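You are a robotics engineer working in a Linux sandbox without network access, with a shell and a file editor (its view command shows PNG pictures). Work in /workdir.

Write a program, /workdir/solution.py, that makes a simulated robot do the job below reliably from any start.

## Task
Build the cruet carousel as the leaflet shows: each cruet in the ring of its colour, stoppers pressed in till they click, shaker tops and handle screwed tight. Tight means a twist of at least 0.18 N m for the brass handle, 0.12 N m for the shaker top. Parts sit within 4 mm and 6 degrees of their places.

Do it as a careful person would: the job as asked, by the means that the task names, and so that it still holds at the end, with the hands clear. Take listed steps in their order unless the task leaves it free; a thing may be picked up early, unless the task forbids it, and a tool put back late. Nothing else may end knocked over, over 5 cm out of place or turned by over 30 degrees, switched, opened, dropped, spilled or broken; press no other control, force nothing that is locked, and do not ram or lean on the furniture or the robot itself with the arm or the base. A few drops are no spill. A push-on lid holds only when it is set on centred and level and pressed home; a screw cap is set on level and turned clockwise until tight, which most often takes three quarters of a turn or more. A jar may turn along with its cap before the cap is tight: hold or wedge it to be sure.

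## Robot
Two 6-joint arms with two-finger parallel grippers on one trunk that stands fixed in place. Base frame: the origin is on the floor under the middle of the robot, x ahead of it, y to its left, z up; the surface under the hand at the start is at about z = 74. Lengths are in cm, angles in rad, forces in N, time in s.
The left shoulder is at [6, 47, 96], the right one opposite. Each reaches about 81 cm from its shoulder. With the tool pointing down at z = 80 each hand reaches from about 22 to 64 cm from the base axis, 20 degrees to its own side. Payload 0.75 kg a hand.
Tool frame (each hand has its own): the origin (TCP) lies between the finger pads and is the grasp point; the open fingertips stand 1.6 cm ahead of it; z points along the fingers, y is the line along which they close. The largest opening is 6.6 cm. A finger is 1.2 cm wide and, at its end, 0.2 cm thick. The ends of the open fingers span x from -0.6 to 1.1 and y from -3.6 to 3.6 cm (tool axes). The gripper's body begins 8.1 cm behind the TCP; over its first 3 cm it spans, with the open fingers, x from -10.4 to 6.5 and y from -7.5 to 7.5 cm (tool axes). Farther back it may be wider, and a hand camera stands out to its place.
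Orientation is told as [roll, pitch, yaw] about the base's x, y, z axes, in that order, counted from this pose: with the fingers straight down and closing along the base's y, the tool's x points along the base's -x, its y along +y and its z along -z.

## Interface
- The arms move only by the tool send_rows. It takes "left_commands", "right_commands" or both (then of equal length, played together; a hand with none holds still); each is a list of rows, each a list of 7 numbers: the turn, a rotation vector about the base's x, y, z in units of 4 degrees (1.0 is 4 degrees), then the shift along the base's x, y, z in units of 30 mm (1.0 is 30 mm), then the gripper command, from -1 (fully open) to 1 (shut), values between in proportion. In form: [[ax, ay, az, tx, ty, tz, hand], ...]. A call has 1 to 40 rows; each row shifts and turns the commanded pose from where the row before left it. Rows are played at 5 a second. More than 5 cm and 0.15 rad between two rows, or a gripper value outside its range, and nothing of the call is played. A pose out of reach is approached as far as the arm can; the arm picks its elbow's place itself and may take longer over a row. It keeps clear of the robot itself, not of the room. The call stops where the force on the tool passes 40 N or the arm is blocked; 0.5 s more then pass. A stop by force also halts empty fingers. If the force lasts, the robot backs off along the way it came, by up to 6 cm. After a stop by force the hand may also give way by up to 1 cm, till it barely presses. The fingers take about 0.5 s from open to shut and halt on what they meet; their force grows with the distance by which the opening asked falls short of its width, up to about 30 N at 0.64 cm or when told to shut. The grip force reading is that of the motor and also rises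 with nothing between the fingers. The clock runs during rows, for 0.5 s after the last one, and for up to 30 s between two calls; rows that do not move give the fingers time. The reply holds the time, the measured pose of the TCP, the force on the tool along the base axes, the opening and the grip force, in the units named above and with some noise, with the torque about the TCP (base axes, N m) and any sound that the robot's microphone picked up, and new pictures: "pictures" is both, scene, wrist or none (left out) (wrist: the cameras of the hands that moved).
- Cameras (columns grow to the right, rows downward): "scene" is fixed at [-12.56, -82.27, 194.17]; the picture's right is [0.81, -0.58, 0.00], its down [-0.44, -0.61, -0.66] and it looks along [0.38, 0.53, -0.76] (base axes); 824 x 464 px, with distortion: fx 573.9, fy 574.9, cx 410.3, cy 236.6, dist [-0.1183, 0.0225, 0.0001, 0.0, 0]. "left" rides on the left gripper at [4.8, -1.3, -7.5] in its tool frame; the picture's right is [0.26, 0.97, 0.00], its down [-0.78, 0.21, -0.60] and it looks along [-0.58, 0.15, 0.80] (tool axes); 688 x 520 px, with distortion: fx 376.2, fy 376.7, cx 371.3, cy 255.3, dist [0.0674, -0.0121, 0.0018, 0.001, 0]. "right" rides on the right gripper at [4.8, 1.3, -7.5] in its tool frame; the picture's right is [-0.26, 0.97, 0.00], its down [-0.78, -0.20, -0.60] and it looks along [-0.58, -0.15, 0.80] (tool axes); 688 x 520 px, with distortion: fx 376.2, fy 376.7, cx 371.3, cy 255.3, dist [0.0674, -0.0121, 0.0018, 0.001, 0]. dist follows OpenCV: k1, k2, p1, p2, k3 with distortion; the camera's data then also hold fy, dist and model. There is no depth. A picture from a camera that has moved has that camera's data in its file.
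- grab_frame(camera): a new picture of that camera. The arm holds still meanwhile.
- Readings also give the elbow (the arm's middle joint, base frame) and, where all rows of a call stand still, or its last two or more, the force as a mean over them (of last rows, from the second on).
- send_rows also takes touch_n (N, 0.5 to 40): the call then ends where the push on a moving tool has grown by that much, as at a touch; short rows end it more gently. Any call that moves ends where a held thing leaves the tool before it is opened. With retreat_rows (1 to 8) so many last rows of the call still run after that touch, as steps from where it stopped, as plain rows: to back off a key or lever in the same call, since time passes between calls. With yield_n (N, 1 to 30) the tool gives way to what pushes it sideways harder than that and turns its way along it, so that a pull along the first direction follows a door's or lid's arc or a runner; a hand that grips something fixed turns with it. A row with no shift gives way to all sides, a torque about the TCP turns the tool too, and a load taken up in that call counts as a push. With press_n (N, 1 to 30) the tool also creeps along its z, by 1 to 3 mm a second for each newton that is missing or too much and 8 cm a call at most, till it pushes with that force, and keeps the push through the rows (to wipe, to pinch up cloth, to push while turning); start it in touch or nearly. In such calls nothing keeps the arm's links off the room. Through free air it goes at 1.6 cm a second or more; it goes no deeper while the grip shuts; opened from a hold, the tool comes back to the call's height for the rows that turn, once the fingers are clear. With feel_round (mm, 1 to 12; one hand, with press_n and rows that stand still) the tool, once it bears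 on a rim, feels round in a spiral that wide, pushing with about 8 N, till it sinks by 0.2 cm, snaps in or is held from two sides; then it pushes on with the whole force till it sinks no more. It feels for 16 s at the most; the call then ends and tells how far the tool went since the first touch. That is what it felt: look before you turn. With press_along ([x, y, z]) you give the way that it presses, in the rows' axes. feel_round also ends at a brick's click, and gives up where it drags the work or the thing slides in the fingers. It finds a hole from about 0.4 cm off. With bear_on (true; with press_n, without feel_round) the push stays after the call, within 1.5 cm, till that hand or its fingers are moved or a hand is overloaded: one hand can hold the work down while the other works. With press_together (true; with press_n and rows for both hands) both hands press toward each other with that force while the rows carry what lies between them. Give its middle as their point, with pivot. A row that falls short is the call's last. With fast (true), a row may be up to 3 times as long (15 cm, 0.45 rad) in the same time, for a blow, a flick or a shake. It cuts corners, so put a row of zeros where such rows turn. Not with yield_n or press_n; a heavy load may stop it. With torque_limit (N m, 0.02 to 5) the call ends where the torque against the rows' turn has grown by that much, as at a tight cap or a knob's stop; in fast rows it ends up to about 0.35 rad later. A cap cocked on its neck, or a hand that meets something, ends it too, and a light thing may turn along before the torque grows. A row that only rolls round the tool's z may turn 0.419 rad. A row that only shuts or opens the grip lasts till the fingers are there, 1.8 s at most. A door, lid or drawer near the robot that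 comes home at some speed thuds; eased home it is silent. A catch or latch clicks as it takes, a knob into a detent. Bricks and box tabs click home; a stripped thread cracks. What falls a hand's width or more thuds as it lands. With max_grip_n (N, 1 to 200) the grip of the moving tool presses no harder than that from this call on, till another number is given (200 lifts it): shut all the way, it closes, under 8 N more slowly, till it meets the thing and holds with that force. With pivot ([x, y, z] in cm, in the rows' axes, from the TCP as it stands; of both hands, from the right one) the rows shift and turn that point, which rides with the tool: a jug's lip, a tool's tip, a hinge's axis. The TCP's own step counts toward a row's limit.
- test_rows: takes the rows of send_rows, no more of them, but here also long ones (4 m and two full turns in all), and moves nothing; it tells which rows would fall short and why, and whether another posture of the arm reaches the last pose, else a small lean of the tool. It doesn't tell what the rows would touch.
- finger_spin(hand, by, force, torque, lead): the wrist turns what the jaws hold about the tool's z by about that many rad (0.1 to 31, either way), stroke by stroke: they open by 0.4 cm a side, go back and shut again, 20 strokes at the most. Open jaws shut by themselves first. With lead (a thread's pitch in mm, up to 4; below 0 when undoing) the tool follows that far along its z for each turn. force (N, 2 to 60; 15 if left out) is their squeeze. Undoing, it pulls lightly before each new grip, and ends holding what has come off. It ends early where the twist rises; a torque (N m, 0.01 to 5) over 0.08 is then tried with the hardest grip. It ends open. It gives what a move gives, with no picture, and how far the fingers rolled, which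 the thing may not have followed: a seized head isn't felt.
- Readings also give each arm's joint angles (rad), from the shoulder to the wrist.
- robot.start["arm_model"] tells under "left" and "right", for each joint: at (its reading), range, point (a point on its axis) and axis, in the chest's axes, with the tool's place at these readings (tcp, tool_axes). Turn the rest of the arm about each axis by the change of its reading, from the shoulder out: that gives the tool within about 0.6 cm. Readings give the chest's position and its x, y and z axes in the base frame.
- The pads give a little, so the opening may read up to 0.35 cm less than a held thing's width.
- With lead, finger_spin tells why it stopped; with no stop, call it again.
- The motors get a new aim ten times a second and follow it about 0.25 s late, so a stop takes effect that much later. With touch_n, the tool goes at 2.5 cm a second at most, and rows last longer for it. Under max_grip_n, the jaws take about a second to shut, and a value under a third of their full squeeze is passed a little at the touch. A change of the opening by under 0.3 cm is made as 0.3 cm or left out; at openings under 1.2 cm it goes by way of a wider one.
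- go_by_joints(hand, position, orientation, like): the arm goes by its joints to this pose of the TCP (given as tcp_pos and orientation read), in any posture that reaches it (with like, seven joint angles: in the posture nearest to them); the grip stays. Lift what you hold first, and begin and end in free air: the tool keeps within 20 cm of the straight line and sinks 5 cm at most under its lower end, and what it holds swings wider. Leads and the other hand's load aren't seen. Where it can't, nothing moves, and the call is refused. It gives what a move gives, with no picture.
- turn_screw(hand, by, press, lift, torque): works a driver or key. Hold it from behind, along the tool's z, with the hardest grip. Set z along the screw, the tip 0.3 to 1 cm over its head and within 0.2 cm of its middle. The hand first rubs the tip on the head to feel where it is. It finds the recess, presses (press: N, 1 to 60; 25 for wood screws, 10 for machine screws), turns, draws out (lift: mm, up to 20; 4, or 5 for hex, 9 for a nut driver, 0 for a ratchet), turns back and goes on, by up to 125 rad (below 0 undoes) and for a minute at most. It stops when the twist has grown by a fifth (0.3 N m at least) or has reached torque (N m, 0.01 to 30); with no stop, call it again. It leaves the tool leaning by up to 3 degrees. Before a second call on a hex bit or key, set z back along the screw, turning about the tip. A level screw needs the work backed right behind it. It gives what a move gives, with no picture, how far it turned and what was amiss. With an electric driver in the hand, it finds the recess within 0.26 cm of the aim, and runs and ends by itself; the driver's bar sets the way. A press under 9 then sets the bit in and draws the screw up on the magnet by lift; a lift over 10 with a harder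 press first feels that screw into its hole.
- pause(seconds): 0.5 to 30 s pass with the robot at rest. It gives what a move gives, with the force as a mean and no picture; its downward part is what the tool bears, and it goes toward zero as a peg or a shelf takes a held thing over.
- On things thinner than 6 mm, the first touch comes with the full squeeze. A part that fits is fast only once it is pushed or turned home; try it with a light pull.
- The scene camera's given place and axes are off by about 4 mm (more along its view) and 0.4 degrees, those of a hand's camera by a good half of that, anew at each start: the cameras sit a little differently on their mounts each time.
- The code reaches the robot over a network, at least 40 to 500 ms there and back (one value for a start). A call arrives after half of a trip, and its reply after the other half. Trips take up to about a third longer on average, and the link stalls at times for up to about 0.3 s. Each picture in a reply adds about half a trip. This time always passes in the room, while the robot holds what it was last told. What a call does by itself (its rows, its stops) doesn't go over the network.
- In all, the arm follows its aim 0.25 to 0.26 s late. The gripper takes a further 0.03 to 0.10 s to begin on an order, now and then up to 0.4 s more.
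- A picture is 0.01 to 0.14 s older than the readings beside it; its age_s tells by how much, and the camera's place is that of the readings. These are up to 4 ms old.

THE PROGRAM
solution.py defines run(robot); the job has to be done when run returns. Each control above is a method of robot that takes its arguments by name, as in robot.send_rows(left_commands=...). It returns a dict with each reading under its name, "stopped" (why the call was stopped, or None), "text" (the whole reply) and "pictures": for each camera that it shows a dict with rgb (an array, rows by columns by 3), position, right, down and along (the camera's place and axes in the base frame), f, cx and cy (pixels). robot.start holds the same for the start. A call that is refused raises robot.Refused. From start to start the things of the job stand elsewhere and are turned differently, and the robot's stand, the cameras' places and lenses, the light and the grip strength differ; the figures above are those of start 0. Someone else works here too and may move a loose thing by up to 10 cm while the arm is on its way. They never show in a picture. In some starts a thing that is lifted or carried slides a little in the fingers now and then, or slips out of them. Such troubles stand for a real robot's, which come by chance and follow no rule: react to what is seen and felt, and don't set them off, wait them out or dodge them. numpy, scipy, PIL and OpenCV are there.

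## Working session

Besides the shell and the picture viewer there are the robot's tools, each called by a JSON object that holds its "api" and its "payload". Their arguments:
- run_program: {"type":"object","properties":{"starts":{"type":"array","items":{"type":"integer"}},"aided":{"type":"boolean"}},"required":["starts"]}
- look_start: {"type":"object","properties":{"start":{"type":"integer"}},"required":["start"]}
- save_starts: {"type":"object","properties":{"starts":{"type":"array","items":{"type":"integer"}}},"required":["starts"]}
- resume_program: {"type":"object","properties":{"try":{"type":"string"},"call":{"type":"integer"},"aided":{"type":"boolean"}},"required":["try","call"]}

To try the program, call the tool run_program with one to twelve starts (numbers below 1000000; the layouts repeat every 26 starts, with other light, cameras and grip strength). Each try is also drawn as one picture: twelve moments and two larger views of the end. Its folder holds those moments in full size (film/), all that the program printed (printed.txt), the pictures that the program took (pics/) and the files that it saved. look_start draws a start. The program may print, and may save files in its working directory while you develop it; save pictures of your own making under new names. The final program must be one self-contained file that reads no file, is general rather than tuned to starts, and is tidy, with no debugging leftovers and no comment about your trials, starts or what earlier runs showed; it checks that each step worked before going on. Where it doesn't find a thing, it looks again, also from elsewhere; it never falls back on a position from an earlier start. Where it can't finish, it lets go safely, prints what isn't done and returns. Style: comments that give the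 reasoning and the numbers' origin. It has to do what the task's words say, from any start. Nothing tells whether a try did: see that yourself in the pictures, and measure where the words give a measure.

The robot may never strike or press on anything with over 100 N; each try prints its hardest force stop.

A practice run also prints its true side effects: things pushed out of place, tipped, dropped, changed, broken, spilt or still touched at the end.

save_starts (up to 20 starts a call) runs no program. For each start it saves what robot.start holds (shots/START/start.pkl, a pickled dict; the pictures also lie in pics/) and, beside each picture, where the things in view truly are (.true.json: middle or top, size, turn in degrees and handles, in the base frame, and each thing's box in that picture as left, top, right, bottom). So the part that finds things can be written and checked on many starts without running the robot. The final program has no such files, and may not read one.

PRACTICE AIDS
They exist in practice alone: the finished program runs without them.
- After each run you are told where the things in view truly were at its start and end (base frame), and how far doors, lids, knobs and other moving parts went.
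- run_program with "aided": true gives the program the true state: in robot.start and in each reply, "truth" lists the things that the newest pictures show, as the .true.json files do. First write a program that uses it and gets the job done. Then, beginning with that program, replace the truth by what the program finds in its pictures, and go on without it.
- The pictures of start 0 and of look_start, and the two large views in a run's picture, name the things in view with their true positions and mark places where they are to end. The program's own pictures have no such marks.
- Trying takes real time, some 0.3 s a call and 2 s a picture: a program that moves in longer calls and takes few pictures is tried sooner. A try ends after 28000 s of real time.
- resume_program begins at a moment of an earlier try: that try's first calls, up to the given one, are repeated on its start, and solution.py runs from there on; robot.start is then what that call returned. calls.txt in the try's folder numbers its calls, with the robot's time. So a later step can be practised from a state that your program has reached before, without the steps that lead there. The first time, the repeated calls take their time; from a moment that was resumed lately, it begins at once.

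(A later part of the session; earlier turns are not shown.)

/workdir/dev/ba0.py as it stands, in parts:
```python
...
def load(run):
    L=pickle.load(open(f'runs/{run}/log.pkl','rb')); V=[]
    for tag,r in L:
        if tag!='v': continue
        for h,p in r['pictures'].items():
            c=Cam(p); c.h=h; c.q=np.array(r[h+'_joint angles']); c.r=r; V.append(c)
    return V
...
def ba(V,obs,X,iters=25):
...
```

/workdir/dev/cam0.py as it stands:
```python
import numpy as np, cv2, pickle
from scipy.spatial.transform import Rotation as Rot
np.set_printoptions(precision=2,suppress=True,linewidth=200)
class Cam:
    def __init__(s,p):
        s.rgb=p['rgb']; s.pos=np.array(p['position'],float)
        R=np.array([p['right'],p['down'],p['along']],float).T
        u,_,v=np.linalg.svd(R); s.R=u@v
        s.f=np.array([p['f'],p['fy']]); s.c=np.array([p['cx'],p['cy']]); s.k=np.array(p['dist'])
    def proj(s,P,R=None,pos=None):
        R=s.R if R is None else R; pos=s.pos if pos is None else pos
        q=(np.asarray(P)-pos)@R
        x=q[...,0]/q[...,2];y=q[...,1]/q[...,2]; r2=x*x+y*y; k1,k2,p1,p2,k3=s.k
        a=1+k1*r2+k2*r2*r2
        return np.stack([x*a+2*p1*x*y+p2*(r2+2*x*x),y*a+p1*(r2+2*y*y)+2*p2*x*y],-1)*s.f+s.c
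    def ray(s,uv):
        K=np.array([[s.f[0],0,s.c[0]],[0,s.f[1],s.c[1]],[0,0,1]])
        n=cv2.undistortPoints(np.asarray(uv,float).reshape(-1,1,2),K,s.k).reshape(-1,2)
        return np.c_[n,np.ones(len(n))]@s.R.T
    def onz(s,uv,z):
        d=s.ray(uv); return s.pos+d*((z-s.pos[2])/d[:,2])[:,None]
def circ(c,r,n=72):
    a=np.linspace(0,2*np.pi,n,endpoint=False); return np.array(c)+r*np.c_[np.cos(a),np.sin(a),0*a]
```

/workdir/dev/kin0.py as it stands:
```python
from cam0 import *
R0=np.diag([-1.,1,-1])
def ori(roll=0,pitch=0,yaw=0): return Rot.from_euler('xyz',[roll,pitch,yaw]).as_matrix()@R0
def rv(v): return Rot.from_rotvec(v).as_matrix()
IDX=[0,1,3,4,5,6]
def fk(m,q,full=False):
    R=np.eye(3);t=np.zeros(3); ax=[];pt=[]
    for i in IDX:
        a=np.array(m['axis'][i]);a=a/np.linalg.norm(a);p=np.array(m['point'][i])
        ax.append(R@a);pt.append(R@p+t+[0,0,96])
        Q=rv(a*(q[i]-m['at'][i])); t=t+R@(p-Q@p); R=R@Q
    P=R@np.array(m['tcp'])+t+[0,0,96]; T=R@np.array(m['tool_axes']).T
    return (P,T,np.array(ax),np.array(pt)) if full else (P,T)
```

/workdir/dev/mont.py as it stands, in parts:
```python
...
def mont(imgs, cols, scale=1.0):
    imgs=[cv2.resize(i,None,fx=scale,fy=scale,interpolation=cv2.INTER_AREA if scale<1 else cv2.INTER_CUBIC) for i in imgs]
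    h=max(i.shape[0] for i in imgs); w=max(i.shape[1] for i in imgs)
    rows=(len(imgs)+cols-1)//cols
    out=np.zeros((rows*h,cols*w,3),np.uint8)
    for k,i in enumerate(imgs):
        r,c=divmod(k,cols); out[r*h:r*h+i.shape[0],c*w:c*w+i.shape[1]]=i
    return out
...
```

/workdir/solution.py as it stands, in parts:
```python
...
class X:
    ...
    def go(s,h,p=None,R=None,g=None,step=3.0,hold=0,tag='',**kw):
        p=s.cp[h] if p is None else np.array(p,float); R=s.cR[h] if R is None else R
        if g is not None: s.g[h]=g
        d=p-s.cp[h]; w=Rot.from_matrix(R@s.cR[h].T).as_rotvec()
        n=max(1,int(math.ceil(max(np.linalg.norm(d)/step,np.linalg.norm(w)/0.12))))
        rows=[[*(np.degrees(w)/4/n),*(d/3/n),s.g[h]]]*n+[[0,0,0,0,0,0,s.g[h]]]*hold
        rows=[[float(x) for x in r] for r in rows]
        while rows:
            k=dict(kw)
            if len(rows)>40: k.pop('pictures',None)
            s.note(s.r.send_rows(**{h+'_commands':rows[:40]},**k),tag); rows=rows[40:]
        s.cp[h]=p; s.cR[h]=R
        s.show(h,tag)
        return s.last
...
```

```bash
cd /workdir; cat > dev/err0.py <<'E'
from ba0 import *
from scipy.optimize import least_squares
def get(s):
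    run=f'005_start{s}'; V=load(run); obs,R,P,X,e,S=pickle.load(open(f'runs/{run}/ba.pkl','rb'))
    M=pickle.load(open(f'shots/{s}/start.pkl','rb'))['arm_model']
    cnt=np.bincount(obs[e<3,1].astype(int),minlength=len(X)); Y=X[(cnt>=4)&(X[:,2]<77)&(X[:,2]>71)]
    best=0
    rng=np.random.default_rng(0)
    for _ in range(500):
        a=Y[rng.choice(len(Y),3,replace=False)]; n=np.cross(a[1]-a[0],a[2]-a[0]); n/=np.linalg.norm(n)+1e-9
        i=abs((Y-a[0])@n)<0.08
        if i.sum()>best: best=i.sum(); I=i
    c=Y[I].mean(0); n=np.linalg.svd(Y[I]-c)[2][2]; n*=np.sign(n[2])
    Q=rv(np.cross(n,[0,0,1])); print('plane',best,c,np.degrees(n[:2]))
    P=(P-c)@Q.T+[c[0],c[1],74]; R=Q@R; X=(X-c)@Q.T+[c[0],c[1],74]
    nobs=np.bincount(obs[e<3,0].astype(int))
    return V,M,R,P,X,nobs
if __name__=='__main__':
  for s in(0,3):
    V,M,R,P,X,nobs=get(s)
    for i,c in enumerate(V):
        if i%3: continue
        p=np.array(c.r[c.h+'_tcp_pos']); T=ori(*c.r[c.h+'_orientation'])
        dR=R[i]@c.R.T; pt=P[i]+dR@(p-c.pos)
        w=Rot.from_matrix(dR).as_rotvec()
        print(c.h[0],nobs[i],p.round(0),np.degrees(c.r[c.h+'_orientation']).round(0),'dp',pt-p,'w',np.degrees(w),'wt',np.degrees(T.T@w))
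E
cd dev; sed -i "s#f'runs/#f'/workdir/runs/#g; s#f'shots/#f'/workdir/shots/#g" ba0.py err0.py; python3 err0.py
```

```text
plane 131 [55.62  9.7  74.  ] [ 0.69 -0.12]
r 35 [ 43. -16.  88.] [ 1.  0. 73.] dp [-0.69  0.07  0.23] w [ 0.31 -0.    4.33] wt [-0.08 -0.2  -4.34]
r 88 [ 42. -29.  97.] [ 9. -6. 75.] dp [-0.37 -0.01  0.16] w [ 0.98 -0.31  4.62] wt [-0.44 -0.29 -4.7 ]
r 252 [ 35. -17.  95.] [-0.  1. 21.] dp [-0.5   0.29  0.15] w [0.21 0.09 4.54] wt [-0.17 -0.02 -4.55]
r 38 [ 43. -10.  89.] [  4.  14. -14.] dp [-0.54  0.4   0.17] w [ 0.9  -0.68  4.55] wt [ 0.06 -0.13 -4.69]
r 202 [ 37. -11.  95.] [ -1.  -1. -20.] dp [-0.49  0.4   0.15] w [-0.04  0.07  4.55] wt [ 0.02  0.02 -4.55]
r 65 [ 39. -25.  90.] [ -6. -12.  79.] dp [-0.32  0.01  0.09] w [-0.16 -0.43  4.64] wt [-0.55 -0.39 -4.61]
r 172 [ 35. -14.  90.] [-1. -0. -2.] dp [-0.45  0.38  0.1 ] w [0.07 0.01 4.59] wt [-0.08 -0.03 -4.59]
r 20 [ 45. -15.  88.] [-2. 10. 76.] dp [-0.71 -0.38 -0.69] w [ 2.26 -0.2   4.57] wt [ 0.46 -2.39 -4.49]
r 175 [ 36. -35.  95.] [ -0.   0. -17.] dp [-0.36  0.57  0.16] w [-0.04  0.19  4.52] wt [ 0.12  0.14 -4.52]
r 161 [ 38. -38.  94.] [  8.  -1. -16.] dp [-0.36  0.59  0.16] w [-0.26 -0.38  4.52] wt [ 0.02  0.16 -4.54]
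r 141 [ 37. -43.  93.] [ 1. -0. 33.] dp [-0.43  0.29  0.18] w [0.28 0.1  4.54] wt [-0.3  -0.01 -4.54]
r 32 [ 46. -49.  96.] [10. 10. 55.] dp [0.04 0.28 0.12] w [1.32 0.64 4.74] wt [-0.44  0.17 -4.94]
r 176 [ 40. -38.  89.] [  0.  -0. -13.] dp [-0.35  0.56  0.13] w [-0.05  0.1   4.5 ] wt [ 0.05  0.09 -4.5 ]
r 170 [ 43. -51.  89.] [  5. -12.  51.] dp [-0.36  0.2   0.01] w [ 0.14 -0.9   4.65] wt [-0.37 -0.29 -4.71]
l 173 [30. -5. 93.] [ 2. -8. 20.] dp [ 0.11  0.15 -0.63] w [ 1.85 -1.23 -2.72] wt [-0.95 -1.87  2.81]
l 158 [40. 13. 96.] [-15. -15. -63.] dp [-0.45  0.08 -0.81] w [ 1.72 -2.14 -3.53] wt [-1.67  1.59  3.84]
l 171 [29. -7. 95.] [-3.  1. 25.] dp [ 0.11  0.15 -0.69] w [ 1.55 -1.52 -2.8 ] wt [-0.84 -1.88  2.88]
l 56 [33.  1. 87.] [-15.  12.  25.] dp [ 0.02  0.04 -0.76] w [ 1.75 -2.04 -3.92] wt [-1.52 -1.55  4.23]
l 96 [32. -3. 90.] [-2.  1. 38.] dp [ 0.26  0.07 -0.58] w [ 1.61 -1.35 -3.37] wt [-0.49 -1.95  3.42]
l 187 [19.  5. 97.] [-10.  -6.   2.] dp [ 0.24 -0.03 -0.66] w [ 1.75 -2.11 -3.6 ] wt [-1.27 -1.51  4.08]
l 138 [32.  5. 91.] [ -8.   4. -18.] dp [-0.06  0.13 -0.65] w [ 1.53 -1.56 -3.79] wt [-2.22 -0.47  3.74]
l 64 [35. 29. 88.] [-13.  16.   2.] dp [-0.23 -0.02 -0.53] w [ 1.04 -0.9  -4.13] wt [-2.09 -0.1   3.82]
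l 190 [29. 30. 91.] [-10.   3.   3.] dp [-0.09  0.01 -0.49] w [ 1.76 -0.86 -4.18] wt [-1.93 -0.24  4.19]
l 80 [32. 40. 96.] [-21.   0. -81.] dp [-0.42  0.11 -0.41] w [ 0.98 -0.5  -3.73] wt [-0.67  2.14  3.18]
l 181 [28. 26. 91.] [-9.  4.  6.] dp [ 0.    0.06 -0.53] w [ 1.67 -1.07 -4.2 ] wt [-1.81 -0.59  4.24]
l 107 [29. 31. 93.] [ -6.   9. -34.] dp [-0.15  0.08 -0.47] w [ 1.52 -0.68 -3.99] wt [-2.24  0.64  3.63]
l 95 [34. 36. 91.] [-10.   3. -72.] dp [-0.4   0.14 -0.36] w [ 1.45 -0.61 -4.  ] wt [-1.22  1.84  3.68]
plane 275 [63.08 36.77 73.28] [ 1.1  -0.05]
r 272 [39. -1. 97.] [ 0.  1. 38.] dp [-0.71 -0.01  0.26] w [-1.81 -1.84  1.04] wt [ 2.58 -0.32 -1.  ]
r 272 [ 40. -15. 107.] [ 11. -11.  61.] dp [-0.64 -0.16  0.2 ] w [-2.01 -1.81  1.58] wt [ 2.2   1.24 -1.85]
r 501 [ 29.  -5. 107.] [ 16. -11.   4.] dp [-0.68  0.05  0.3 ] w [-2.05 -2.69  1.57] wt [ 1.88 -1.88 -2.6 ]
r 285 [ 37.   2. 101.] [ 16.   1. -32.] dp [-0.71  0.16  0.23] w [-2.23 -2.47  1.42] wt [ 0.63 -2.74 -2.27]
r 291 [ 31.   2. 108.] [ 17. -13. -37.] dp [-0.78  0.31  0.44] w [-2.22 -2.41  0.89] wt [ 0.11 -2.86 -1.82]
r 203 [ 34. -12. 103.] [ 14. -26.  63.] dp [-0.75 -0.17  0.03] w [-1.9  -2.24  2.15] wt [ 1.64  1.43 -2.92]
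r 437 [ 29.  -2. 102.] [ 17. -13. -16.] dp [-0.73  0.22  0.35] w [-2.16 -2.75  1.75] wt [ 0.89 -2.52 -2.85]
r 214 [ 39.  -4. 100.] [13. -2. 62.] dp [-0.46  0.    0.16] w [-1.6  -1.95  1.36] wt [ 2.41  0.82 -1.31]
r 176 [ 34. -22. 107.] [ 17. -12. -30.] dp [-0.85  0.11  0.51] w [-2.91 -1.88  1.63] wt [ 1.18 -2.41 -2.73]
r 249 [ 36. -25. 106.] [ 25. -12. -32.] dp [-0.98  0.02  0.31] w [-3.14 -1.75  1.74] wt [ 1.34 -1.99 -3.2 ]
r 438 [ 35. -30. 105.] [ 18. -12.  19.] dp [-1.   -0.25  0.13] w [-2.62 -1.35  1.98] wt [ 2.43  0.35 -2.57]
r 243 [ 45. -36. 109.] [24.  0. 39.] dp [-0.91 -0.23  0.23] w [-2.03 -0.71  1.4 ] wt [ 2.03  1.22 -0.98]
r 190 [ 38. -25. 101.] [ 17. -12. -27.] dp [-1.   -0.    0.36] w [-3.   -1.59  2.12] wt [ 1.44 -1.92 -3.2 ]
r 329 [ 42. -38. 102.] [ 25. -22.  35.] dp [-1.28 -0.24 -0.08] w [-2.29 -0.76  2.24] wt [ 1.29  1.89 -2.36]
l 197 [36.  3. 90.] [  1. -12.  38.] dp [-0.14  0.28  0.38] w [ 1.91 -1.09  2.62] wt [-1.33 -1.98 -2.44]
l 162 [46. 20. 93.] [-18. -13. -41.] dp [-0.69  0.12 -0.11] w [1.93 1.85 1.15] wt [-0.49  2.21 -1.82]
l 217 [35. -2. 93.] [ 1. -8. 47.] dp [-0.59  1.02 -0.77] w [3.98 0.11 3.1 ] wt [-3.2  -2.77 -2.75]
l 39 [39.  5. 86.] [-6.  7. 48.] dp [-0.29  0.25  0.12] w [2.46 0.56 1.78] wt [-1.83 -1.68 -1.84]
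l 150 [38.  1. 88.] [ 2. -8. 61.] dp [-0.16  0.37  0.36] w [ 2.31 -0.88  2.6 ] wt [-0.73 -2.36 -2.59]
l 224 [25. 10. 96.] [ -9. -12.  26.] dp [0.   0.44 0.28] w [ 1.48 -0.85  2.36] wt [-1.42 -1.71 -1.88]
l 167 [37.  9. 89.] [-3. -3.  8.] dp [-0.22  0.35  0.17] w [2.17 0.01 1.95] wt [-2.25 -0.36 -1.83]
l 106 [45. 35. 86.] [-1.  9. 28.] dp [-0.19  0.16  0.27] w [2.07 1.58 1.36] wt [-2.32  0.36 -1.77]
l 259 [40. 36. 89.] [-4. -3. 28.] dp [-0.14  0.22  0.18] w [1.61 1.21 1.62] wt [-2.08  0.19 -1.51]
l 83 [42. 46. 94.] [-15.  -2. -54.] dp [-0.31  0.25  0.37] w [1.73 2.43 1.5 ] wt [ 0.92  2.33 -2.21]
l 225 [38. 31. 89.] [-4. -3. 32.] dp [-0.14  0.25  0.17] w [1.77 0.87 1.67] wt [-2.06 -0.29 -1.53]
l 166 [39. 37. 90.] [ 1.  0. -8.] dp [-0.2   0.22  0.28] w [1.92 0.98 1.77] wt [-1.75  1.3  -1.74]
l 92 [44. 42. 88.] [ -5.  -3. -46.] dp [-0.33  0.15  0.29] w [1.4  1.96 1.45] wt [ 0.37  2.23 -1.67]
```

```bash
cd /workdir/dev; cat > err1.py <<'E'
from err0 import *
def grav(m,q):
    P,T,ax,pt=fk(m,q,True)
    # masses: upper arm, forearm(two), wrist, gripper
    coms=[(1,0.8,(pt[1]+pt[2])/2),(2,0.32,(pt[2]+pt[3])/2),(3,0.41,(pt[3]+pt[4])/2),(4,0.11,(pt[4]+pt[5])/2),(5,0.6,P+T@np.array([-1,0,-11]))]
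    tau=np.zeros(6)
    for j in range(6):
        for k,mass,c in coms:
            if k>=j: tau[j]+=ax[j]@np.cross((c-pt[j])/100,[0,0,-9.81*mass])
    return tau
import sys
for s in(0,3,9):
    V,M,R,P,X,nobs=get(s)
    use=[i for i in range(len(V)) if nobs[i]>90]
    tau={i:grav(M[V[i].h],V[i].q) for i in use}
    dirn={i:np.sign(V[i].q-V[i-1].q)[IDX] if i and V[i-1].h==V[i].h else np.zeros(6) for i in use}
    mount={}
    for h in('left','right'):
        L=[(fk(M[h],c.q),c) for c in V if c.h==h]
        mount[h]=(np.mean([T.T@(c.pos-p) for (p,T),c in L],0),Rot.from_matrix([T.T@c.R for (p,T),c in L]).mean().as_matrix())
    def res(x,sg):
        S=rv(x[3:6]);out=[]
        for i in use:
            c=V[i]; a=x[7:].reshape(2,-1)[int(c.h=='right')]
            q=c.q.copy(); q[IDX]+=a[:6]+a[12:18]*tau[i]+a[18:24]*dirn[i]+a[30:36]*np.tanh(tau[i]/0.05)+a[36:42]*(c.q[IDX]-np.array(M[c.h]['at'])[IDX])
            p,T=fk(M[c.h],q); sh=np.array(M[c.h]['point'][1])+[0,0,96]
            B=rv(a[27:30]); p=B@(p-sh)+sh+a[24:27]; T=B@T
            cp=p+T@(mount[c.h][0]+a[6:9]); cR=T@rv(a[9:12])@mount[c.h][1]
            Pi=S@(P[i]-[45,0,74])*(1+x[6])+[45,0,74]+x[:3]; Ri=S@R[i]
            w=Rot.from_matrix(Ri@cR.T).as_rotvec()
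            # compare at the point looked at, where the pose is best known
            l=cR[:,2]*20
            out.append(np.r_[(Pi+np.cross(w,l)-cp)/0.03,np.degrees(w)/0.1])
        return np.r_[np.ravel(out),x/sg]
    for name,on in(('off+mount',()),('+grav',(2,)),('+grav+dir',(2,3)),('+grav+base',(2,4)),('+grav+sign',(2,5)),('+grav+gain',(2,6)),('all',(2,3,4,5,6))):
        a=np.r_[[0.1]*6,[.3]*3,[.005]*3,[.02 if 2 in on else 1e-7]*6,[.01 if 3 in on else 1e-7]*6,[1 if 4 in on else 1e-7]*3,[.02 if 4 in on else 1e-7]*3,[.01 if 5 in on else 1e-7]*6,[.02 if 6 in on else 1e-7]*6]
        sg=np.r_[3,3,3,.05,.05,.05,.05,a,a]; act=np.where(sg>1e-6)[0]
        def f(y):
            x=np.zeros(len(sg));x[act]=y*sg[act]; return res(x,sg)
        r=least_squares(f,np.zeros(len(act)),loss='soft_l1',f_scale=2,max_nfev=8)
        e=r.fun[:6*len(use)].reshape(-1,6); x=np.zeros(len(sg));x[act]=r.x*sg[act]
        print(s,name,'rms mm',e[:,:3].std(0)*.3,'deg',e[:,3:].std(0)*.1,'cost',round(r.cost))
        if name in('+grav','all'):
          for a in x[7:].reshape(2,-1): print('   off',np.degrees(a[:6]),'mnt',a[6:9],np.degrees(a[9:12]),'grav',np.degrees(a[12:18]), *(['\n     dir',np.degrees(a[18:24]),'base',a[24:27],np.degrees(a[27:30]),'sign',np.degrees(a[30:36]),'gain',np.degrees(a[36:42])] if name=='all' else []))
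E
time OMP_NUM_THREADS=1 python3 err1.py
```

```text
plane 131 [55.62  9.7  74.  ] [ 0.69 -0.12]
0 off+mount rms mm [1.94 1.86 1.72] deg [0.29 0.42 0.58] cost 2555
0 +grav rms mm [2.76 1.55 1.02] deg [0.33 0.42 1.78] cost 3856
   off [ 0.68  0.21  0.04 -1.51 -0.04 -1.11] mnt [-0.   -0.01  0.  ] [-0. -0.  0.] grav [-0.    0.05  0.01 -0.   -0.   -0.  ]
   off [ 1.27 -0.07 -0.05 -0.12  0.23 -1.13] mnt [ 0.    0.01 -0.  ] [-0.  0. -0.] grav [ 0.   -0.02 -0.01  0.    0.    0.  ]
0 +grav+dir rms mm [2.76 1.55 1.02] deg [0.33 0.42 1.78] cost 3853
0 +grav+base rms mm [2.72 1.58 1.  ] deg [0.32 0.41 1.8 ] cost 3833
0 +grav+sign rms mm [2.76 1.55 1.02] deg [0.33 0.42 1.79] cost 3857
0 +grav+gain rms mm [2.74 1.56 1.02] deg [0.33 0.42 1.78] cost 3843
0 all rms mm [2.7  1.58 0.99] deg [0.32 0.41 1.8 ] cost 3817
   off [ 0.66  0.2   0.05 -1.51 -0.01 -1.09] mnt [-0.   -0.01  0.  ] [-0. -0.  0.] grav [ 0.    0.04  0.01 -0.   -0.   -0.  ] 
     dir [-0. -0.  0.  0.  0. -0.] base [ 0.02 -0.03 -0.01] [ 0.03 -0.03 -0.03] sign [ 0.  0.  0. -0. -0. -0.] gain [-0.02  0.    0.   -0.    0.    0.01]
   off [ 1.2  -0.07 -0.04 -0.13  0.22 -1.11] mnt [ 0.  0. -0.] [-0.  0. -0.] grav [ 0.   -0.01 -0.01  0.    0.    0.  ] 
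     dir [ 0.  0.  0.  0. -0. -0.] base [-0.01  0.03  0.02] [0.01 0.   0.05] sign [ 0. -0. -0.  0.  0.  0.] gain [-0.01  0.    0.01 -0.   -0.01  0.  ]
plane 275 [63.08 36.77 73.28] [ 1.1  -0.05]
3 off+mount rms mm [1.25 1.16 1.12] deg [0.31 0.21 0.14] cost 1087
3 +grav rms mm [1.04 1.06 1.11] deg [0.26 0.21 0.11] cost 915
   off [ 0.18  1.1  -0.58 -1.46  1.97  3.44] mnt [-0.   -0.05 -0.  ] [ 0.  0. -0.] grav [-0.   -0.02 -0.06  0.01  0.    0.  ]
   off [ 1.12  0.58  0.04 -2.59  0.09 -1.59] mnt [ 0.02 -0.02 -0.02] [ 0.03 -0.02 -0.  ] grav [ 0.   -0.02 -0.01  0.04  0.03  0.  ]
3 +grav+dir rms mm [1.02 1.05 1.12] deg [0.27 0.22 0.11] cost 955
3 +grav+base rms mm [1.07 1.24 1.17] deg [0.4  0.28 0.13] cost 1299
3 +grav+sign rms mm [1.03 1.06 1.1 ] deg [0.27 0.21 0.11] cost 916
3 +grav+gain rms mm [1.   1.06 1.1 ] deg [0.28 0.21 0.1 ] cost 918
3 all rms mm [1.11 1.14 1.22] deg [0.34 0.24 0.16] cost 1304
   off [ 0.2   0.83 -0.51 -1.45  1.94  3.28] mnt [-0.01 -0.02 -0.  ] [-0.   -0.   -0.01] grav [-0.   -0.01 -0.04 -0.    0.    0.  ] 
     dir [-0.01 -0.01  0.01 -0.01  0.01 -0.  ] base [ 0.06 -0.13  0.03] [ 0.07  0.02 -0.01] sign [-0.    0.01 -0.01 -0.    0.    0.  ] gain [ 0.02 -0.03 -0.01 -0.    0.02  0.02]
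   off [ 1.05  0.25  0.08 -2.81  0.26 -1.56] mnt [ 0.01 -0.01 -0.01] [ 0.01 -0.01 -0.  ] grav [-0.    0.01 -0.    0.02  0.01 -0.  ] 
     dir [ 0.03  0.02  0.01 -0.03  0.01  0.  ] base [-0.09  0.11  0.03] [-0.1  -0.13  0.04] sign [ 0.    0.    0.    0.01  0.01 -0.  ] gain [-0.01 -0.    0.06 -0.04 -0.04  0.05]
plane 357 [66.23 22.93 75.04] [-2.28 -0.12]
9 off+mount rms mm [1.56 1.74 1.36] deg [0.33 0.34 0.21] cost 1959
9 +grav rms mm [1.92 2.51 1.28] deg [0.48 0.68 0.35] cost 2905
   off [-0.48 -0.44  0.28  1.13 -0.42 -0.89] mnt [-0.  0.  0.] [0. 0. 0.] grav [ 0.   -0.01  0.03  0.   -0.   -0.  ]
   off [-1.55  0.3  -0.    3.61  1.07  2.22] mnt [-0. -0.  0.] [-0.    0.    0.01] grav [ 0.   -0.06  0.01 -0.    0.    0.  ]
9 +grav+dir rms mm [1.71 2.68 1.39] deg [0.52 0.83 0.35] cost 3612
9 +grav+base rms mm [3.63 2.14 1.33] deg [0.44 0.54 0.29] cost 3582
9 +grav+sign rms mm [1.9  2.56 1.18] deg [0.49 0.72 0.35] cost 2970
9 +grav+gain rms mm [2.77 1.97 2.94] deg [0.37 0.3  0.33] cost 3502
9 all rms mm [3.63 2.13 1.17] deg [0.44 0.53 0.28] cost 3517
   off [-0.59 -0.3   0.03  1.04 -0.55 -0.9 ] mnt [-0.  0.  0.] [0. 0. 0.] grav [ 0.  0.  0.  0. -0. -0.] 
     dir [-0.01  0.01 -0.    0.    0.    0.  ] base [ 0.    0.04 -0.02] [-0.04  0.01  0.02] sign [-0. -0.  0.  0. -0. -0.] gain [-0.02  0.02 -0.02  0.    0.01  0.01]
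   off [-1.38  0.21  0.04  3.66  1.31  2.03] mnt [-0. -0.  0.] [-0.    0.    0.01] grav [ 0.   -0.08  0.01 -0.    0.    0.  ] 
     dir [-0.01 -0.01 -0.    0.01  0.01  0.  ] base [ 0.06 -0.02  0.01] [ 0.08  0.06 -0.06] sign [-0.    0.    0.    0.    0.01  0.  ] gain [-0.04 -0.03 -0.03  0.01  0.01  0.01]
real	1m57.305s
user	1m57.020s
sys	0m0.236s
```

```bash
cd /workdir/dev; python3 - <<'E'
s=open('err1.py').read()
s=s.replace("        r=least_squares(f,np.zeros(len(act)),loss='soft_l1',f_scale=2,max_nfev=8)\n","        r=gn(f,len(act),6*len(use))\n")
s=s.replace("import sys\nfor s in","""class O: pass
def gn(f,n,m):
    y=np.zeros(n)
    for it in range(8):
        r=f(y)
        if it in(0,2): J=np.array([(f(y+1e-3*e)-r)/1e-3 for e in np.eye(n)]).T
        w=np.ones(len(r))
        if it>1: w[:m]=1/np.sqrt(1+(r[:m]/2)**2)
        y=y-np.linalg.solve(J.T@(J*w[:,None]),J.T@(r*w))
    o=O();o.x=y;o.fun=f(y);o.cost=np.sum(4*(np.sqrt(1+(o.fun/2)**2)-1));return o
for s in""")
open('err1.py','w').write(s)
E
time OMP_NUM_THREADS=1 python3 err1.py
```

```text
plane 131 [55.62  9.7  74.  ] [ 0.69 -0.12]
0 off+mount rms mm [0.44 0.42 0.56] deg [0.12 0.08 0.06] cost 253
0 +grav rms mm [0.44 0.42 0.55] deg [0.11 0.07 0.06] cost 241
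   off [ 0.22  0.13 -0.36 -1.79  0.36 -2.82] mnt [ 0.05 -0.26  0.42] [-0.34 -0.01  0.03] grav [0.   0.01 0.08 0.06 0.33 0.6 ]
   off [ 0.07  0.69 -1.32  0.06  0.83 -4.64] mnt [ 0.37  0.12 -0.14] [ 0.01 -0.18 -0.01] grav [ 0.   -0.03  0.07  0.16  0.55  0.22]
0 +grav+dir rms mm [0.43 0.41 0.54] deg [0.11 0.07 0.06] cost 238
0 +grav+base rms mm [0.4  0.39 0.57] deg [0.07 0.07 0.06] cost 212
0 +grav+sign rms mm [0.43 0.41 0.55] deg [0.11 0.07 0.06] cost 238
0 +grav+gain rms mm [0.42 0.37 0.54] deg [0.11 0.08 0.05] cost 225
0 all rms mm [0.38 0.33 0.56] deg [0.07 0.07 0.05] cost 187
   off [ 0.23  0.12  0.52 -1.64  0.26 -2.76] mnt [ 0.07 -0.3   0.28] [-0.27  0.11  0.03] grav [ 0.    0.04 -0.17 -0.33  0.95 -0.01] 
     dir [ 0.01 -0.01 -0.02 -0.   -0.03  0.02] base [-0.04  0.12 -0.05] [ 0.05 -0.35 -0.01] sign [ 0.    0.    0.    0.01  0.04 -0.05] gain [-0.01  0.07  0.3  -0.14  0.66 -0.03]
   off [ 0.21 -0.21 -2.18  0.03  0.85 -4.55] mnt [ 0.44  0.14 -0.09] [ 0.05 -0.3  -0.01] grav [ 0.    0.12  0.26 -0.85 -0.34  0.02] 
     dir [-0.01  0.   -0.01  0.02  0.01  0.  ] base [ 0.01 -0.13  0.06] [-0.05  0.32  0.01] sign [ 0.   -0.   -0.02  0.01  0.    0.11] gain [-0.01 -0.48  0.29 -0.61 -0.24  0.  ]
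plane 275 [63.08 36.77 73.28] [ 1.1  -0.05]
3 off+mount rms mm [0.71 0.98 1.07] deg [0.22 0.16 0.06] cost 483
3 +grav rms mm [0.69 0.96 1.07] deg [0.22 0.15 0.07] cost 469
   off [ 0.17  0.77 -0.39 -1.48  2.06  3.4 ] mnt [ 0.01 -0.22 -0.11] [ 0.03 -0.13  0.01] grav [ 0.   -0.02 -0.09  0.8   0.02  0.51]
   off [ 0.99  0.44  0.56 -2.33  0.29 -1.67] mnt [ 0.08 -0.   -0.32] [ 0.13 -0.34 -0.  ] grav [ 0.   -0.   -0.21  0.28  0.51 -0.26]
3 +grav+dir rms mm [0.68 0.94 1.08] deg [0.22 0.15 0.06] cost 461
3 +grav+base rms mm [0.61 1.02 1.06] deg [0.22 0.15 0.07] cost 426
3 +grav+sign rms mm [0.68 0.94 1.07] deg [0.22 0.15 0.06] cost 466
3 +grav+gain rms mm [0.53 0.82 1.11] deg [0.2  0.13 0.07] cost 396
3 all rms mm [0.51 0.82 1.09] deg [0.2  0.13 0.07] cost 379
   off [ 0.5   0.88 -1.15 -1.47  2.46  3.33] mnt [ 0.01 -0.15 -0.11] [ 0.1 -0.2  0. ] grav [ 0.   -0.11  0.11  1.22  1.72  0.02] 
     dir [ 0.   -0.02 -0.01 -0.01 -0.01  0.01] base [0.28 0.01 0.05] [ 0.25 -0.22 -0.03] sign [ 0.    0.01 -0.01  0.03  0.03  0.08] gain [0.03 0.9  0.69 0.6  1.21 0.  ]
   off [ 0.59  0.37  0.81 -2.28  0.44 -1.63] mnt [ 0.1  -0.03 -0.3 ] [ 0.09 -0.37 -0.  ] grav [ 0.    0.02 -0.37  0.82  0.99  0.01] 
     dir [ 0.01  0.    0.02 -0.01  0.   -0.02] base [-0.33  0.   -0.04] [-0.05 -0.43  0.02] sign [ 0.    0.    0.01  0.01 -0.02 -0.08] gain [-0.02  0.12  0.35  0.33  0.33  0.02]
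plane 357 [66.23 22.93 75.04] [-2.28 -0.12]
9 off+mount rms mm [0.65 0.52 0.51] deg [0.09 0.1  0.1 ] cost 371
9 +grav rms mm [0.64 0.5  0.49] deg [0.09 0.1  0.07] cost 342
   off [-0.01 -0.76 -0.33  1.19 -0.03 -1.46] mnt [-0.09  0.13 -0.25] [ 0.08  0.09 -0.  ] grav [ 0.    0.01  0.06 -0.15 -0.05  0.6 ]
   off [-2.03 -0.47 -0.75  4.33  3.33  2.58] mnt [ 0.11 -0.02 -0.33] [0.02 0.16 0.01] grav [ 0.    0.01 -0.   -1.02 -0.81  1.23]
9 +grav+dir rms mm [0.61 0.5  0.47] deg [0.09 0.1  0.07] cost 330
9 +grav+base rms mm [0.41 0.41 0.46] deg [0.06 0.07 0.06] cost 222
9 +grav+sign rms mm [0.62 0.48 0.49] deg [0.08 0.1  0.07] cost 334
9 +grav+gain rms mm [0.48 0.43 0.4 ] deg [0.09 0.1  0.08] cost 263
9 all rms mm [0.38 0.36 0.4 ] deg [0.06 0.07 0.06] cost 194
   off [-0.14 -0.64  0.08  1.12 -0.34 -1.24] mnt [-0.03  0.03 -0.11] [-0.02  0.02  0.  ] grav [ 0.    0.02 -0.01  0.44 -0.34 -0.03] 
     dir [-0.02  0.    0.01 -0.01  0.01  0.  ] base [-0.15  0.3  -0.05] [-0.17  0.19  0.  ] sign [ 0.   -0.01  0.   -0.02  0.02 -0.15] gain [ 0.15 -0.02 -0.05  0.19 -0.18  0.03]
   off [-1.52  0.93 -0.39  4.37  2.87  2.63] mnt [ 0.09  0.05 -0.22] [0.05 0.17 0.  ] grav [ 0.   -0.12 -0.1  -0.49 -0.44  0.04] 
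     dir [ 0.01 -0.02 -0.   -0.02  0.   -0.  ] base [ 0.24 -0.27  0.02] [ 0.15 -0.19 -0.06] sign [ 0.    0.01 -0.    0.02  0.01  0.19] gain [-0.07  0.36 -0.06  0.13 -0.06  0.02]
real	0m38.375s
user	0m37.981s
sys	0m0.298s
```

```bash
cd /workdir
mkdir -p src; cat > src/a_kin.py <<'E'
import math

import cv2
import numpy as np
from scipy.spatial.transform import Rotation

UP = np.array([0.0, 0.0, 1.0])
TOOL_DOWN = np.diag([-1.0, 1.0, -1.0])  # tool axes at roll = pitch = yaw = 0


def turn(vector):
    """Rotation matrix of a rotation vector."""
    return cv2.Rodrigues(np.asarray(vector, float))[0]


def turn_of(matrix):
    """Rotation vector of a rotation matrix."""
    return Rotation.from_matrix(matrix).as_rotvec()


def skew(v):
    """Cross-product matrices of an array of vectors."""
    m = np.zeros(v.shape[:-1] + (3, 3))
    m[..., 0, 1], m[..., 0, 2], m[..., 1, 2] = -v[..., 2], v[..., 1], -v[..., 0]
    return m - np.swapaxes(m, -1, -2)


def unit(v):
    return v / np.maximum(np.linalg.norm(v, axis=-1, keepdims=True), 1e-9)


def wrap(angle):
    return (angle + math.pi) % (2 * math.pi) - math.pi


def heading(angle):
    return np.array([math.cos(angle), math.sin(angle), 0.0])


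def attitude(yaw, lean=0.0):
    """Tool axes with the fingers leaning from the vertical towards the heading yaw.

    The line along which the fingers close stays level, so an upright part is gripped square.
    """
    return turn(UP * yaw) @ turn([0.0, -lean, 0.0]) @ TOOL_DOWN


class Pose:
    """A place p (cm) and axes R (columns)."""

    def __init__(self, p, R=None):
        self.p = np.array(p, float)
        self.R = np.eye(3) if R is None else np.array(R, float)

    def __matmul__(self, other):
        return Pose(self.p + self.R @ other.p, self.R @ other.R)

    def inverse(self):
        return Pose(-self.R.T @ self.p, self.R.T)

    def apply(self, points):
        return np.asarray(points) @ self.R.T + self.p

    def local(self, points):
        return (np.asarray(points) - self.p) @ self.R

    def shifted(self, by):
        return Pose(self.p + by, self.R)

    def moved(self, twist):
        """Shifted by twist[:3] and turned about its own origin by twist[3:] (base axes)."""
        return Pose(self.p + twist[:3], turn(twist[3:]) @ self.R)

    def twist_to(self, other):
        return np.r_[other.p - self.p, turn_of(other.R @ self.R.T)]

    def tilt(self):
        return math.acos(min(1.0, self.R[2, 2]))


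class Chain:
    """One arm's geometry, and the errors of its readings once they are calibrated.

    The errors are a constant offset in each joint, a give of each joint under its gravity
    torque, and a small shift and turn of the hand camera on its mount.
    """

    JOINTS = [0, 1, 3, 4, 5, 6]  # the third of the seven readings is a fixed dummy
    # Spread of the unknowns before calibration: offsets (rad), camera shift (cm), camera turn (rad).
    SPREAD = np.r_[[0.02] * 3, [0.06] * 3, [0.2] * 3, [0.004] * 3]
    GIVE = np.radians([0.0, 0.0, 0.0, 0.0, 0.0, 0.0])

    def __init__(self, start, side):
        model = start["arm_model"][side]
        chest = Pose(start["chest position"])
        self.axes = unit(np.array(model["axis"], float)[self.JOINTS])
        self.points = chest.apply(np.array(model["point"], float)[self.JOINTS])
        self.tool = Pose(chest.apply(model["tcp"]), Rotation.from_matrix(np.array(model["tool_axes"]).T).as_matrix())
        self.limits = np.array(model["range"])[self.JOINTS]
        # Refer everything to the posture with all joints at zero: the arm straight up.
        self.tool, self.axes, self.points = self.frames(-np.array(model["at"])[self.JOINTS])
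        self.shoulder = self.points[1]
        self.errors = np.zeros(12)

    def frames(self, q):
        """The tool's pose and each joint's axis and point at the joint angles q."""
        at = Pose(np.zeros(3))
        axes, points = [], []
        for axis, point, angle in zip(self.axes, self.points, q):
            axes.append(at.R @ axis)
            points.append(at.apply(point))
            R = turn(axis * angle)
            at = at @ Pose(point - R @ point, R)
        return at @ self.tool, np.array(axes), np.array(points)

    def jacobian(self, q, point=None):
        tool, axes, points = self.frames(q)
        return np.r_[np.cross(axes, (tool.p if point is None else point) - points).T, axes.T]

    def solve(self, pose):
        """Joint angles (elbow up, wrist bent down) for a tool pose; None if out of reach."""
        upper, fore = self.points[2] - self.shoulder, self.points[4] - self.points[2]
        a, b = np.linalg.norm(upper), np.linalg.norm(fore)
        w = pose.p - pose.R[:, 2] * np.linalg.norm(self.tool.p - self.points[4]) - self.shoulder
        d = np.linalg.norm(w)
        if not 12.0 < d < a + b:
            return None
        crank = math.atan2(upper[0], upper[2])
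        bend = math.acos((d * d - a * a - b * b) / (2 * a * b))
        swing = math.atan2(w[1], w[0])
        lift = math.atan2(math.hypot(w[0], w[1]), w[2]) - math.atan2(b * math.sin(bend), a + b * math.cos(bend))
        M = (turn(UP * swing) @ turn([0.0, lift + bend, 0.0])).T @ pose.R
        q = np.array([swing, lift - crank, bend + crank, math.atan2(M[1, 2], M[0, 2]),
                      math.acos(np.clip(M[2, 2], -1, 1)), math.atan2(M[2, 1], -M[2, 0])])
        q *= np.round(self.axes.sum(axis=1))  # the left arm counts some joints the other way
        for _ in range(2):  # the model's axes are not exactly square: polish
            q = q + np.linalg.lstsq(self.jacobian(q), self.frames(q)[0].twist_to(pose), rcond=1e-4)[0]
        return q

    def torques(self, q, load):
        """Gravity torque (N m) on each joint, with load (kg) at the fingers."""
        tool, axes, points = self.frames(q)
        links = (points[1:5] + points[2:6]) / 2
        centres = np.r_[links, [tool.apply([-1.0, 0.0, -11.0]), tool.p]]
        weights = 9.81 * np.array([0.8, 0.32, 0.41, 0.11, 0.6, load])  # usual for an arm of this size
        carried = np.array([1, 2, 3, 4, 5, 5])[None, :] >= np.arange(6)[:, None]
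        lever = np.cross(UP, centres[None] - points[:, None]) / 100
        return (np.einsum("jkc,jc->jk", lever, axes) * weights * carried).sum(axis=1)

    def joint_error(self, q, load=0.0):
        """True joint angles less read ones."""
        return self.errors[:6] + self.GIVE * self.torques(q, load)

    def correction(self, q, load=0.0):
        """The rigid motion that takes the hand from where it is read to where it is."""
        return self.frames(q + self.joint_error(q, load))[0] @ self.frames(q)[0].inverse()
E
cat > src/b_view.py <<'E'


class View:
    """A picture with its camera; the camera's pose follows the arm's calibration."""

    def __init__(self, picture, chain=None, q=None, tool=None, opening=0.0, load=0.0):
        self.rgb = np.ascontiguousarray(picture["rgb"][:, :, :3])
        axes = np.array([picture["right"], picture["down"], picture["along"]], float).T
        self.read = Pose(picture["position"], Rotation.from_matrix(axes).as_matrix())
        self.focal = np.array([picture["f"], picture.get("fy", picture["f"])], float)
        self.centre = np.array([picture["cx"], picture["cy"]], float)
        self.dist = np.array(picture.get("dist", np.zeros(5)), float)
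        self.chain, self.q, self.read_tool, self.opening, self.load = chain, q, tool, opening, load
        self.size = np.array(self.rgb.shape[1::-1])
        self._free = self._slopes = None
        self.update()

    def update(self):
        fix = self.chain.correction(self.q, self.load)
        self.tool = fix @ self.read_tool
        self.pose = fix @ self.read @ Pose(self.chain.errors[6:9], turn(self.chain.errors[9:12]))

    def by_errors(self):
        """How the camera's pose (shift, turn) changes with each of the arm's twelve errors."""
        joints = self.chain.jacobian(self.q + self.chain.errors[:6], self.pose.p)
        return np.c_[joints, np.kron(np.eye(2), self.pose.R)]

    def project(self, points):
        """Pixels of base-frame points; those behind or far beside the camera land off the picture."""
        c = self.pose.local(points)
        depth = np.maximum(c[..., 2], 1e-3)
        x, y = np.clip(c[..., 0] / depth, -1.6, 1.6), np.clip(c[..., 1] / depth, -1.6, 1.6)
        k1, k2, p1, p2 = self.dist[:4]
        r2 = x * x + y * y
        gain = 1 + r2 * (k1 + k2 * r2)
        u = x * gain + 2 * p1 * x * y + p2 * (r2 + 2 * x * x)
        v = y * gain + p1 * (r2 + 2 * y * y) + 2 * p2 * x * y
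        return np.stack([u, v], -1) * self.focal + self.centre

    def by_point(self, points):
        """Change of the pixels with the points (n x 2 x 3); the slight distortion is left out."""
        c = self.pose.local(points)
        J = np.zeros((len(c), 2, 3))
        J[:, 0, 0] = J[:, 1, 1] = 1 / c[:, 2]
        J[:, :, 2] = -c[:, :2] / c[:, 2:] ** 2
        return (J * self.focal[:, None]) @ self.pose.R.T

    def rays(self, pixels):
        K = np.array([[self.focal[0], 0, self.centre[0]], [0, self.focal[1], self.centre[1]], [0, 0, 1]])
        flat = cv2.undistortPoints(np.asarray(pixels, float).reshape(-1, 1, 2), K, self.dist).reshape(-1, 2)
        return unit(np.c_[flat, np.ones(len(flat))]) @ self.pose.R.T

    def on_level(self, pixels, z):
        d = self.rays(pixels)
        return self.pose.p + d * ((z - self.pose.p[2]) / np.minimum(d[:, 2], -1e-3))[:, None]
E
python3 - <<'E'
import sys; sys.path.insert(0,'dev')
from cam0 import *; from mont import mont
L=pickle.load(open('runs/005_start9/log.pkl','rb'))
ims=[]
for tag,r in L:
    if tag=='fing' and 'left' in r['pictures']:
        p=r['pictures']['left']
        im=p['rgb'][:,:,::-1].copy(); im=(255*(im/255.)**0.5).astype(np.uint8)
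        for x in range(0,688,50): cv2.line(im,(x,0),(x,8 if x%100 else 520),(0,255,255),1); 
        for y in range(0,520,50): cv2.line(im,(0,y),(8 if y%100 else 688,y),(0,255,255),1)
        cv2.putText(im,str(r['left_grip_width']),(10,30),0,1,(0,255,255),2); ims.append(im)
cv2.imwrite('v/a.png',mont([ims[5],ims[1],ims[3],ims[4]],2,1.2))
E
```

```text
(no output)
```

View /workdir/v/a.png

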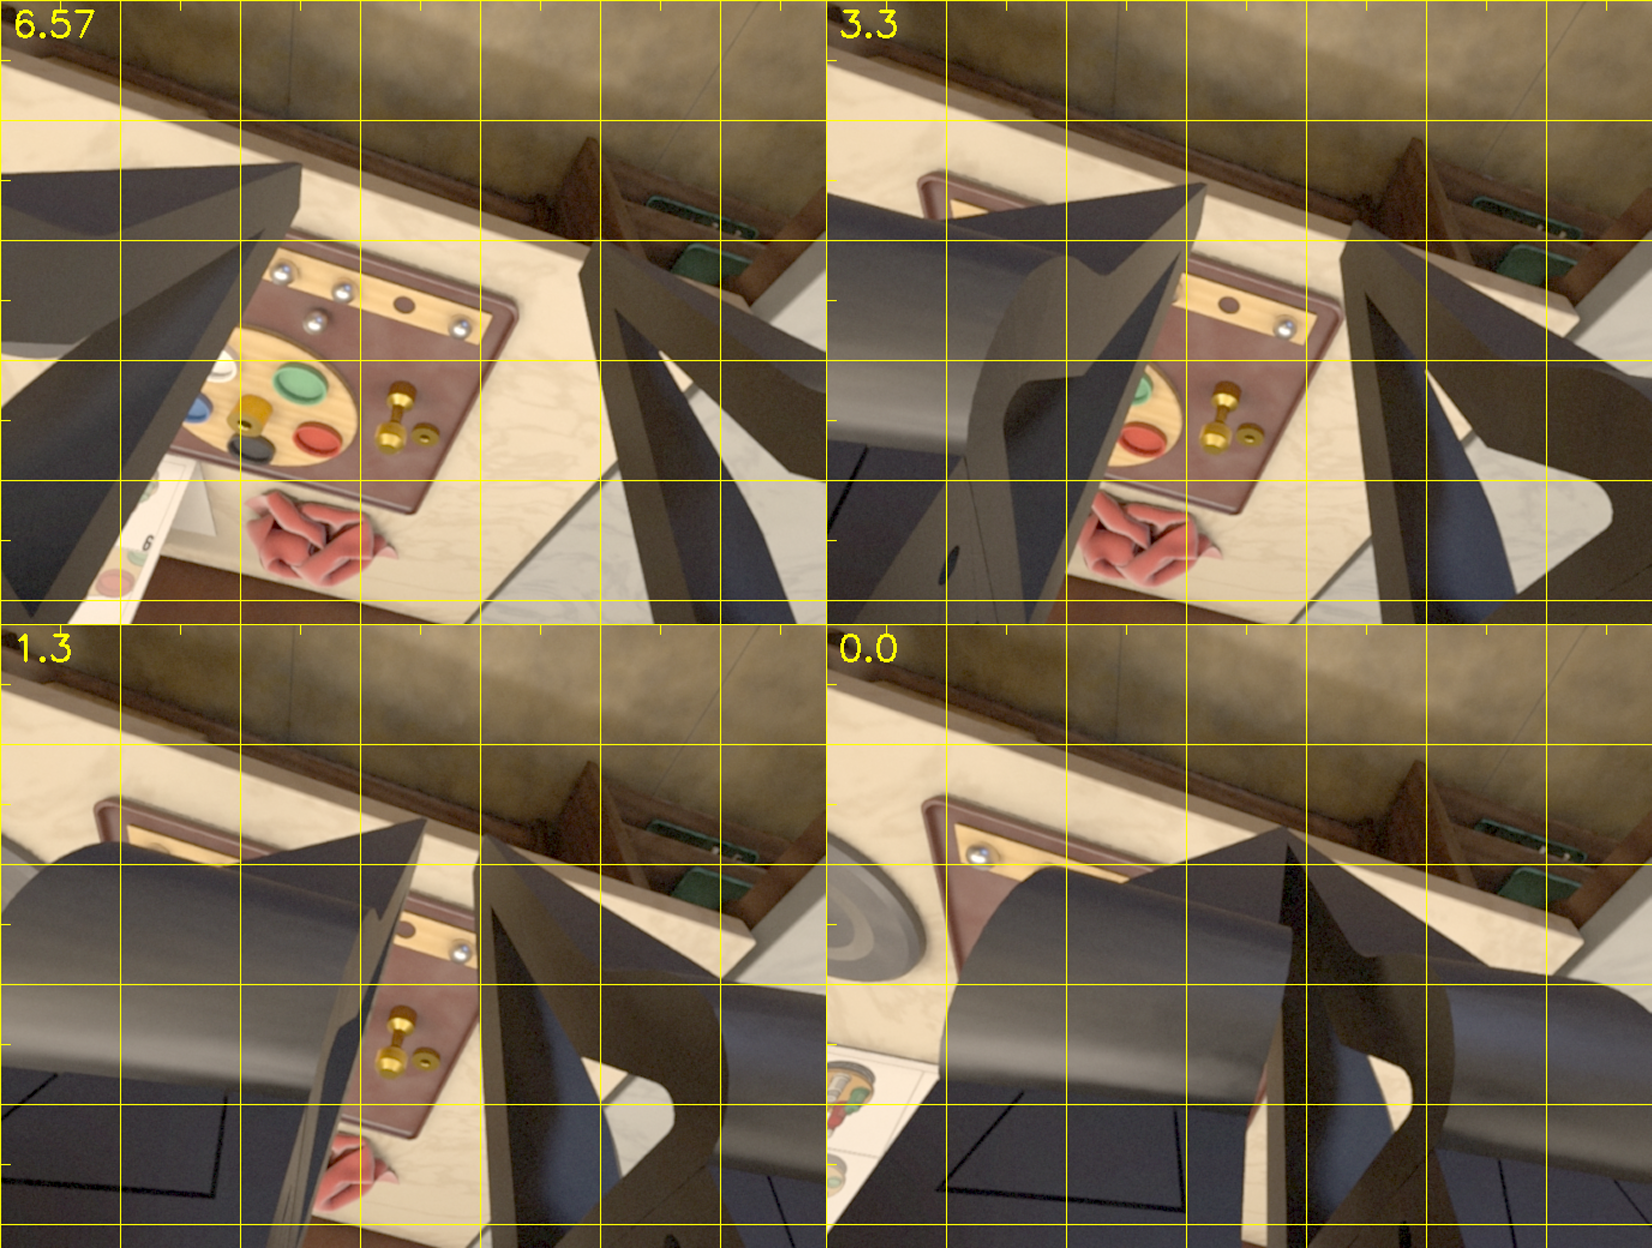

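```bash
cd /workdir; python3 - <<'E'
import sys; sys.path.insert(0,'dev')
from kin0 import *
L=pickle.load(open('runs/005_start9/log.pkl','rb'))
r=[r for t,r in L if t=='fing' and 'left' in r['pictures']][0]
c=Cam(r['pictures']['left']); T=ori(*r['left_orientation']); p=np.array(r['left_tcp_pos'])
c.pos=T.T@(c.pos-p)+[-0.05,0.08,-0.2]; c.R=T.T@c.R; print(c.pos)
off={6.57:(0,0),3.3:(826,0),1.3:(0,624),0:(826,624)}
def ray(w,u,v): return c.ray([[(u-off[w][0])/1.2,(v-off[w][1])/1.2]])[0]
def tri(s,obs):
    A=np.zeros((3,3));b=np.zeros(3)
    for w,u,v in obs:
        d=ray(w,u,v);d/=np.linalg.norm(d);P=np.eye(3)-np.outer(d,d);A+=P;b+=P@(c.pos-[0,s*w/2,0])
    return np.linalg.solve(A,b)
def pl(s,w,u,v,t=0):
    d=ray(w,u,v); return c.pos+d*(s*(w/2+t)-c.pos[1])/d[1]
print('A tip+',tri(-1,[(6.57,301,163),(3.3,1206,183),(1.3,426,819),(0,1285,827)]))
print('A tip-',tri(-1,[(6.57,299,208),(3.3,1200,228)]))
print('B tip+',tri(1,[(6.57,596,238),(3.3,1353,221),(1.3,484,833)]))
print('B tip-',tri(1,[(6.57,579,274),(3.3,1340,260),(1.3,473,874)]))
print('B far edge',pl(1,6.57,579,274),pl(1,6.57,652,620),pl(1,3.3,1382,620),pl(1,1.3,491,1245))
print('B near edge notch',pl(1,3.3,1540,368),pl(1,1.3,605,972),pl(1,0,1355,953), 'bulge',pl(1,1.3,728,1075),pl(1,0,1453,1060), pl(1,1.3,690,985),pl(1,0,1430,1150))
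print('A bulge outer',tri(-1,[(1.3,105,841),(0,1050,866)]),'A bulge inner',tri(-1,[(3.3,1065,255),(1.3,375,908),(0,1292,928)]))
print('A bulge2 inner',tri(-1,[(3.3,965,452),(1.3,312,1088),(0,1255,1118)]))
print('A outer edge', [pl(-1,0,1120,882,t) for t in(0.8,1,1.2,1.5,2)], [pl(-1,6.57,0,173,t) for t in(0.8,1,1.2,1.5,2)])
print('B outer edge', [pl(1,0,1487,978,t) for t in(0.8,1,1.2,1.5,2)])
print('A low outer',[pl(-1,0,939,1077,t) for t in(1.5,1.8,2,2.2)])
E
```

```text
[ 4.7  -1.21 -7.75]
A tip+ [0.89 0.05 1.34]
A tip- [-0.15  0.08  1.38]
B tip+ [0.87 0.   1.36]
B tip- [-0.15  0.08  1.41]
B far edge [-0.06  3.29  1.26] [-1.48  3.29 -5.2 ] [-1.01  1.65 -5.53] [-0.49  0.65 -5.82]
B near edge notch [ 2.65  1.65 -4.95] [ 2.66  0.65 -5.01] [ 2.68  0.   -5.  ] bulge [ 3.17  0.65 -6.31] [ 3.28  0.   -6.45] [ 3.26  0.65 -5.77] [ 2.91  0.   -6.66]
A bulge outer [ 3.02 -2.19 -5.24] A bulge inner [ 2.77 -0.56 -4.97]
A bulge2 inner [ 2.17 -0.67 -6.15]
A outer edge [array([ 5.96, -0.8 , -9.62]), array([ 5.35, -1.  , -8.71]), array([ 4.74, -1.2 , -7.81]), array([ 3.83, -1.5 , -6.45]), array([ 2.32, -2.  , -4.19])] [array([ 2.59, -4.08, -4.33]), array([ 2.44, -4.29, -4.09]), array([ 2.29, -4.49, -3.85]), array([ 2.07, -4.79, -3.49]), array([ 1.7 , -5.29, -2.9 ])]
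B outer edge [array([ 2.98,  0.8 , -5.37]), array([ 2.81,  1.  , -5.14]), array([ 2.64,  1.2 , -4.9 ]), array([ 2.38,  1.5 , -4.55]), array([ 1.95,  2.  , -3.96])]
A low outer [array([ 4.09, -1.5 , -7.37]), array([ 3.45, -1.8 , -6.98]), array([ 3.03, -2.  , -6.72]), array([ 2.6 , -2.2 , -6.46])]
```

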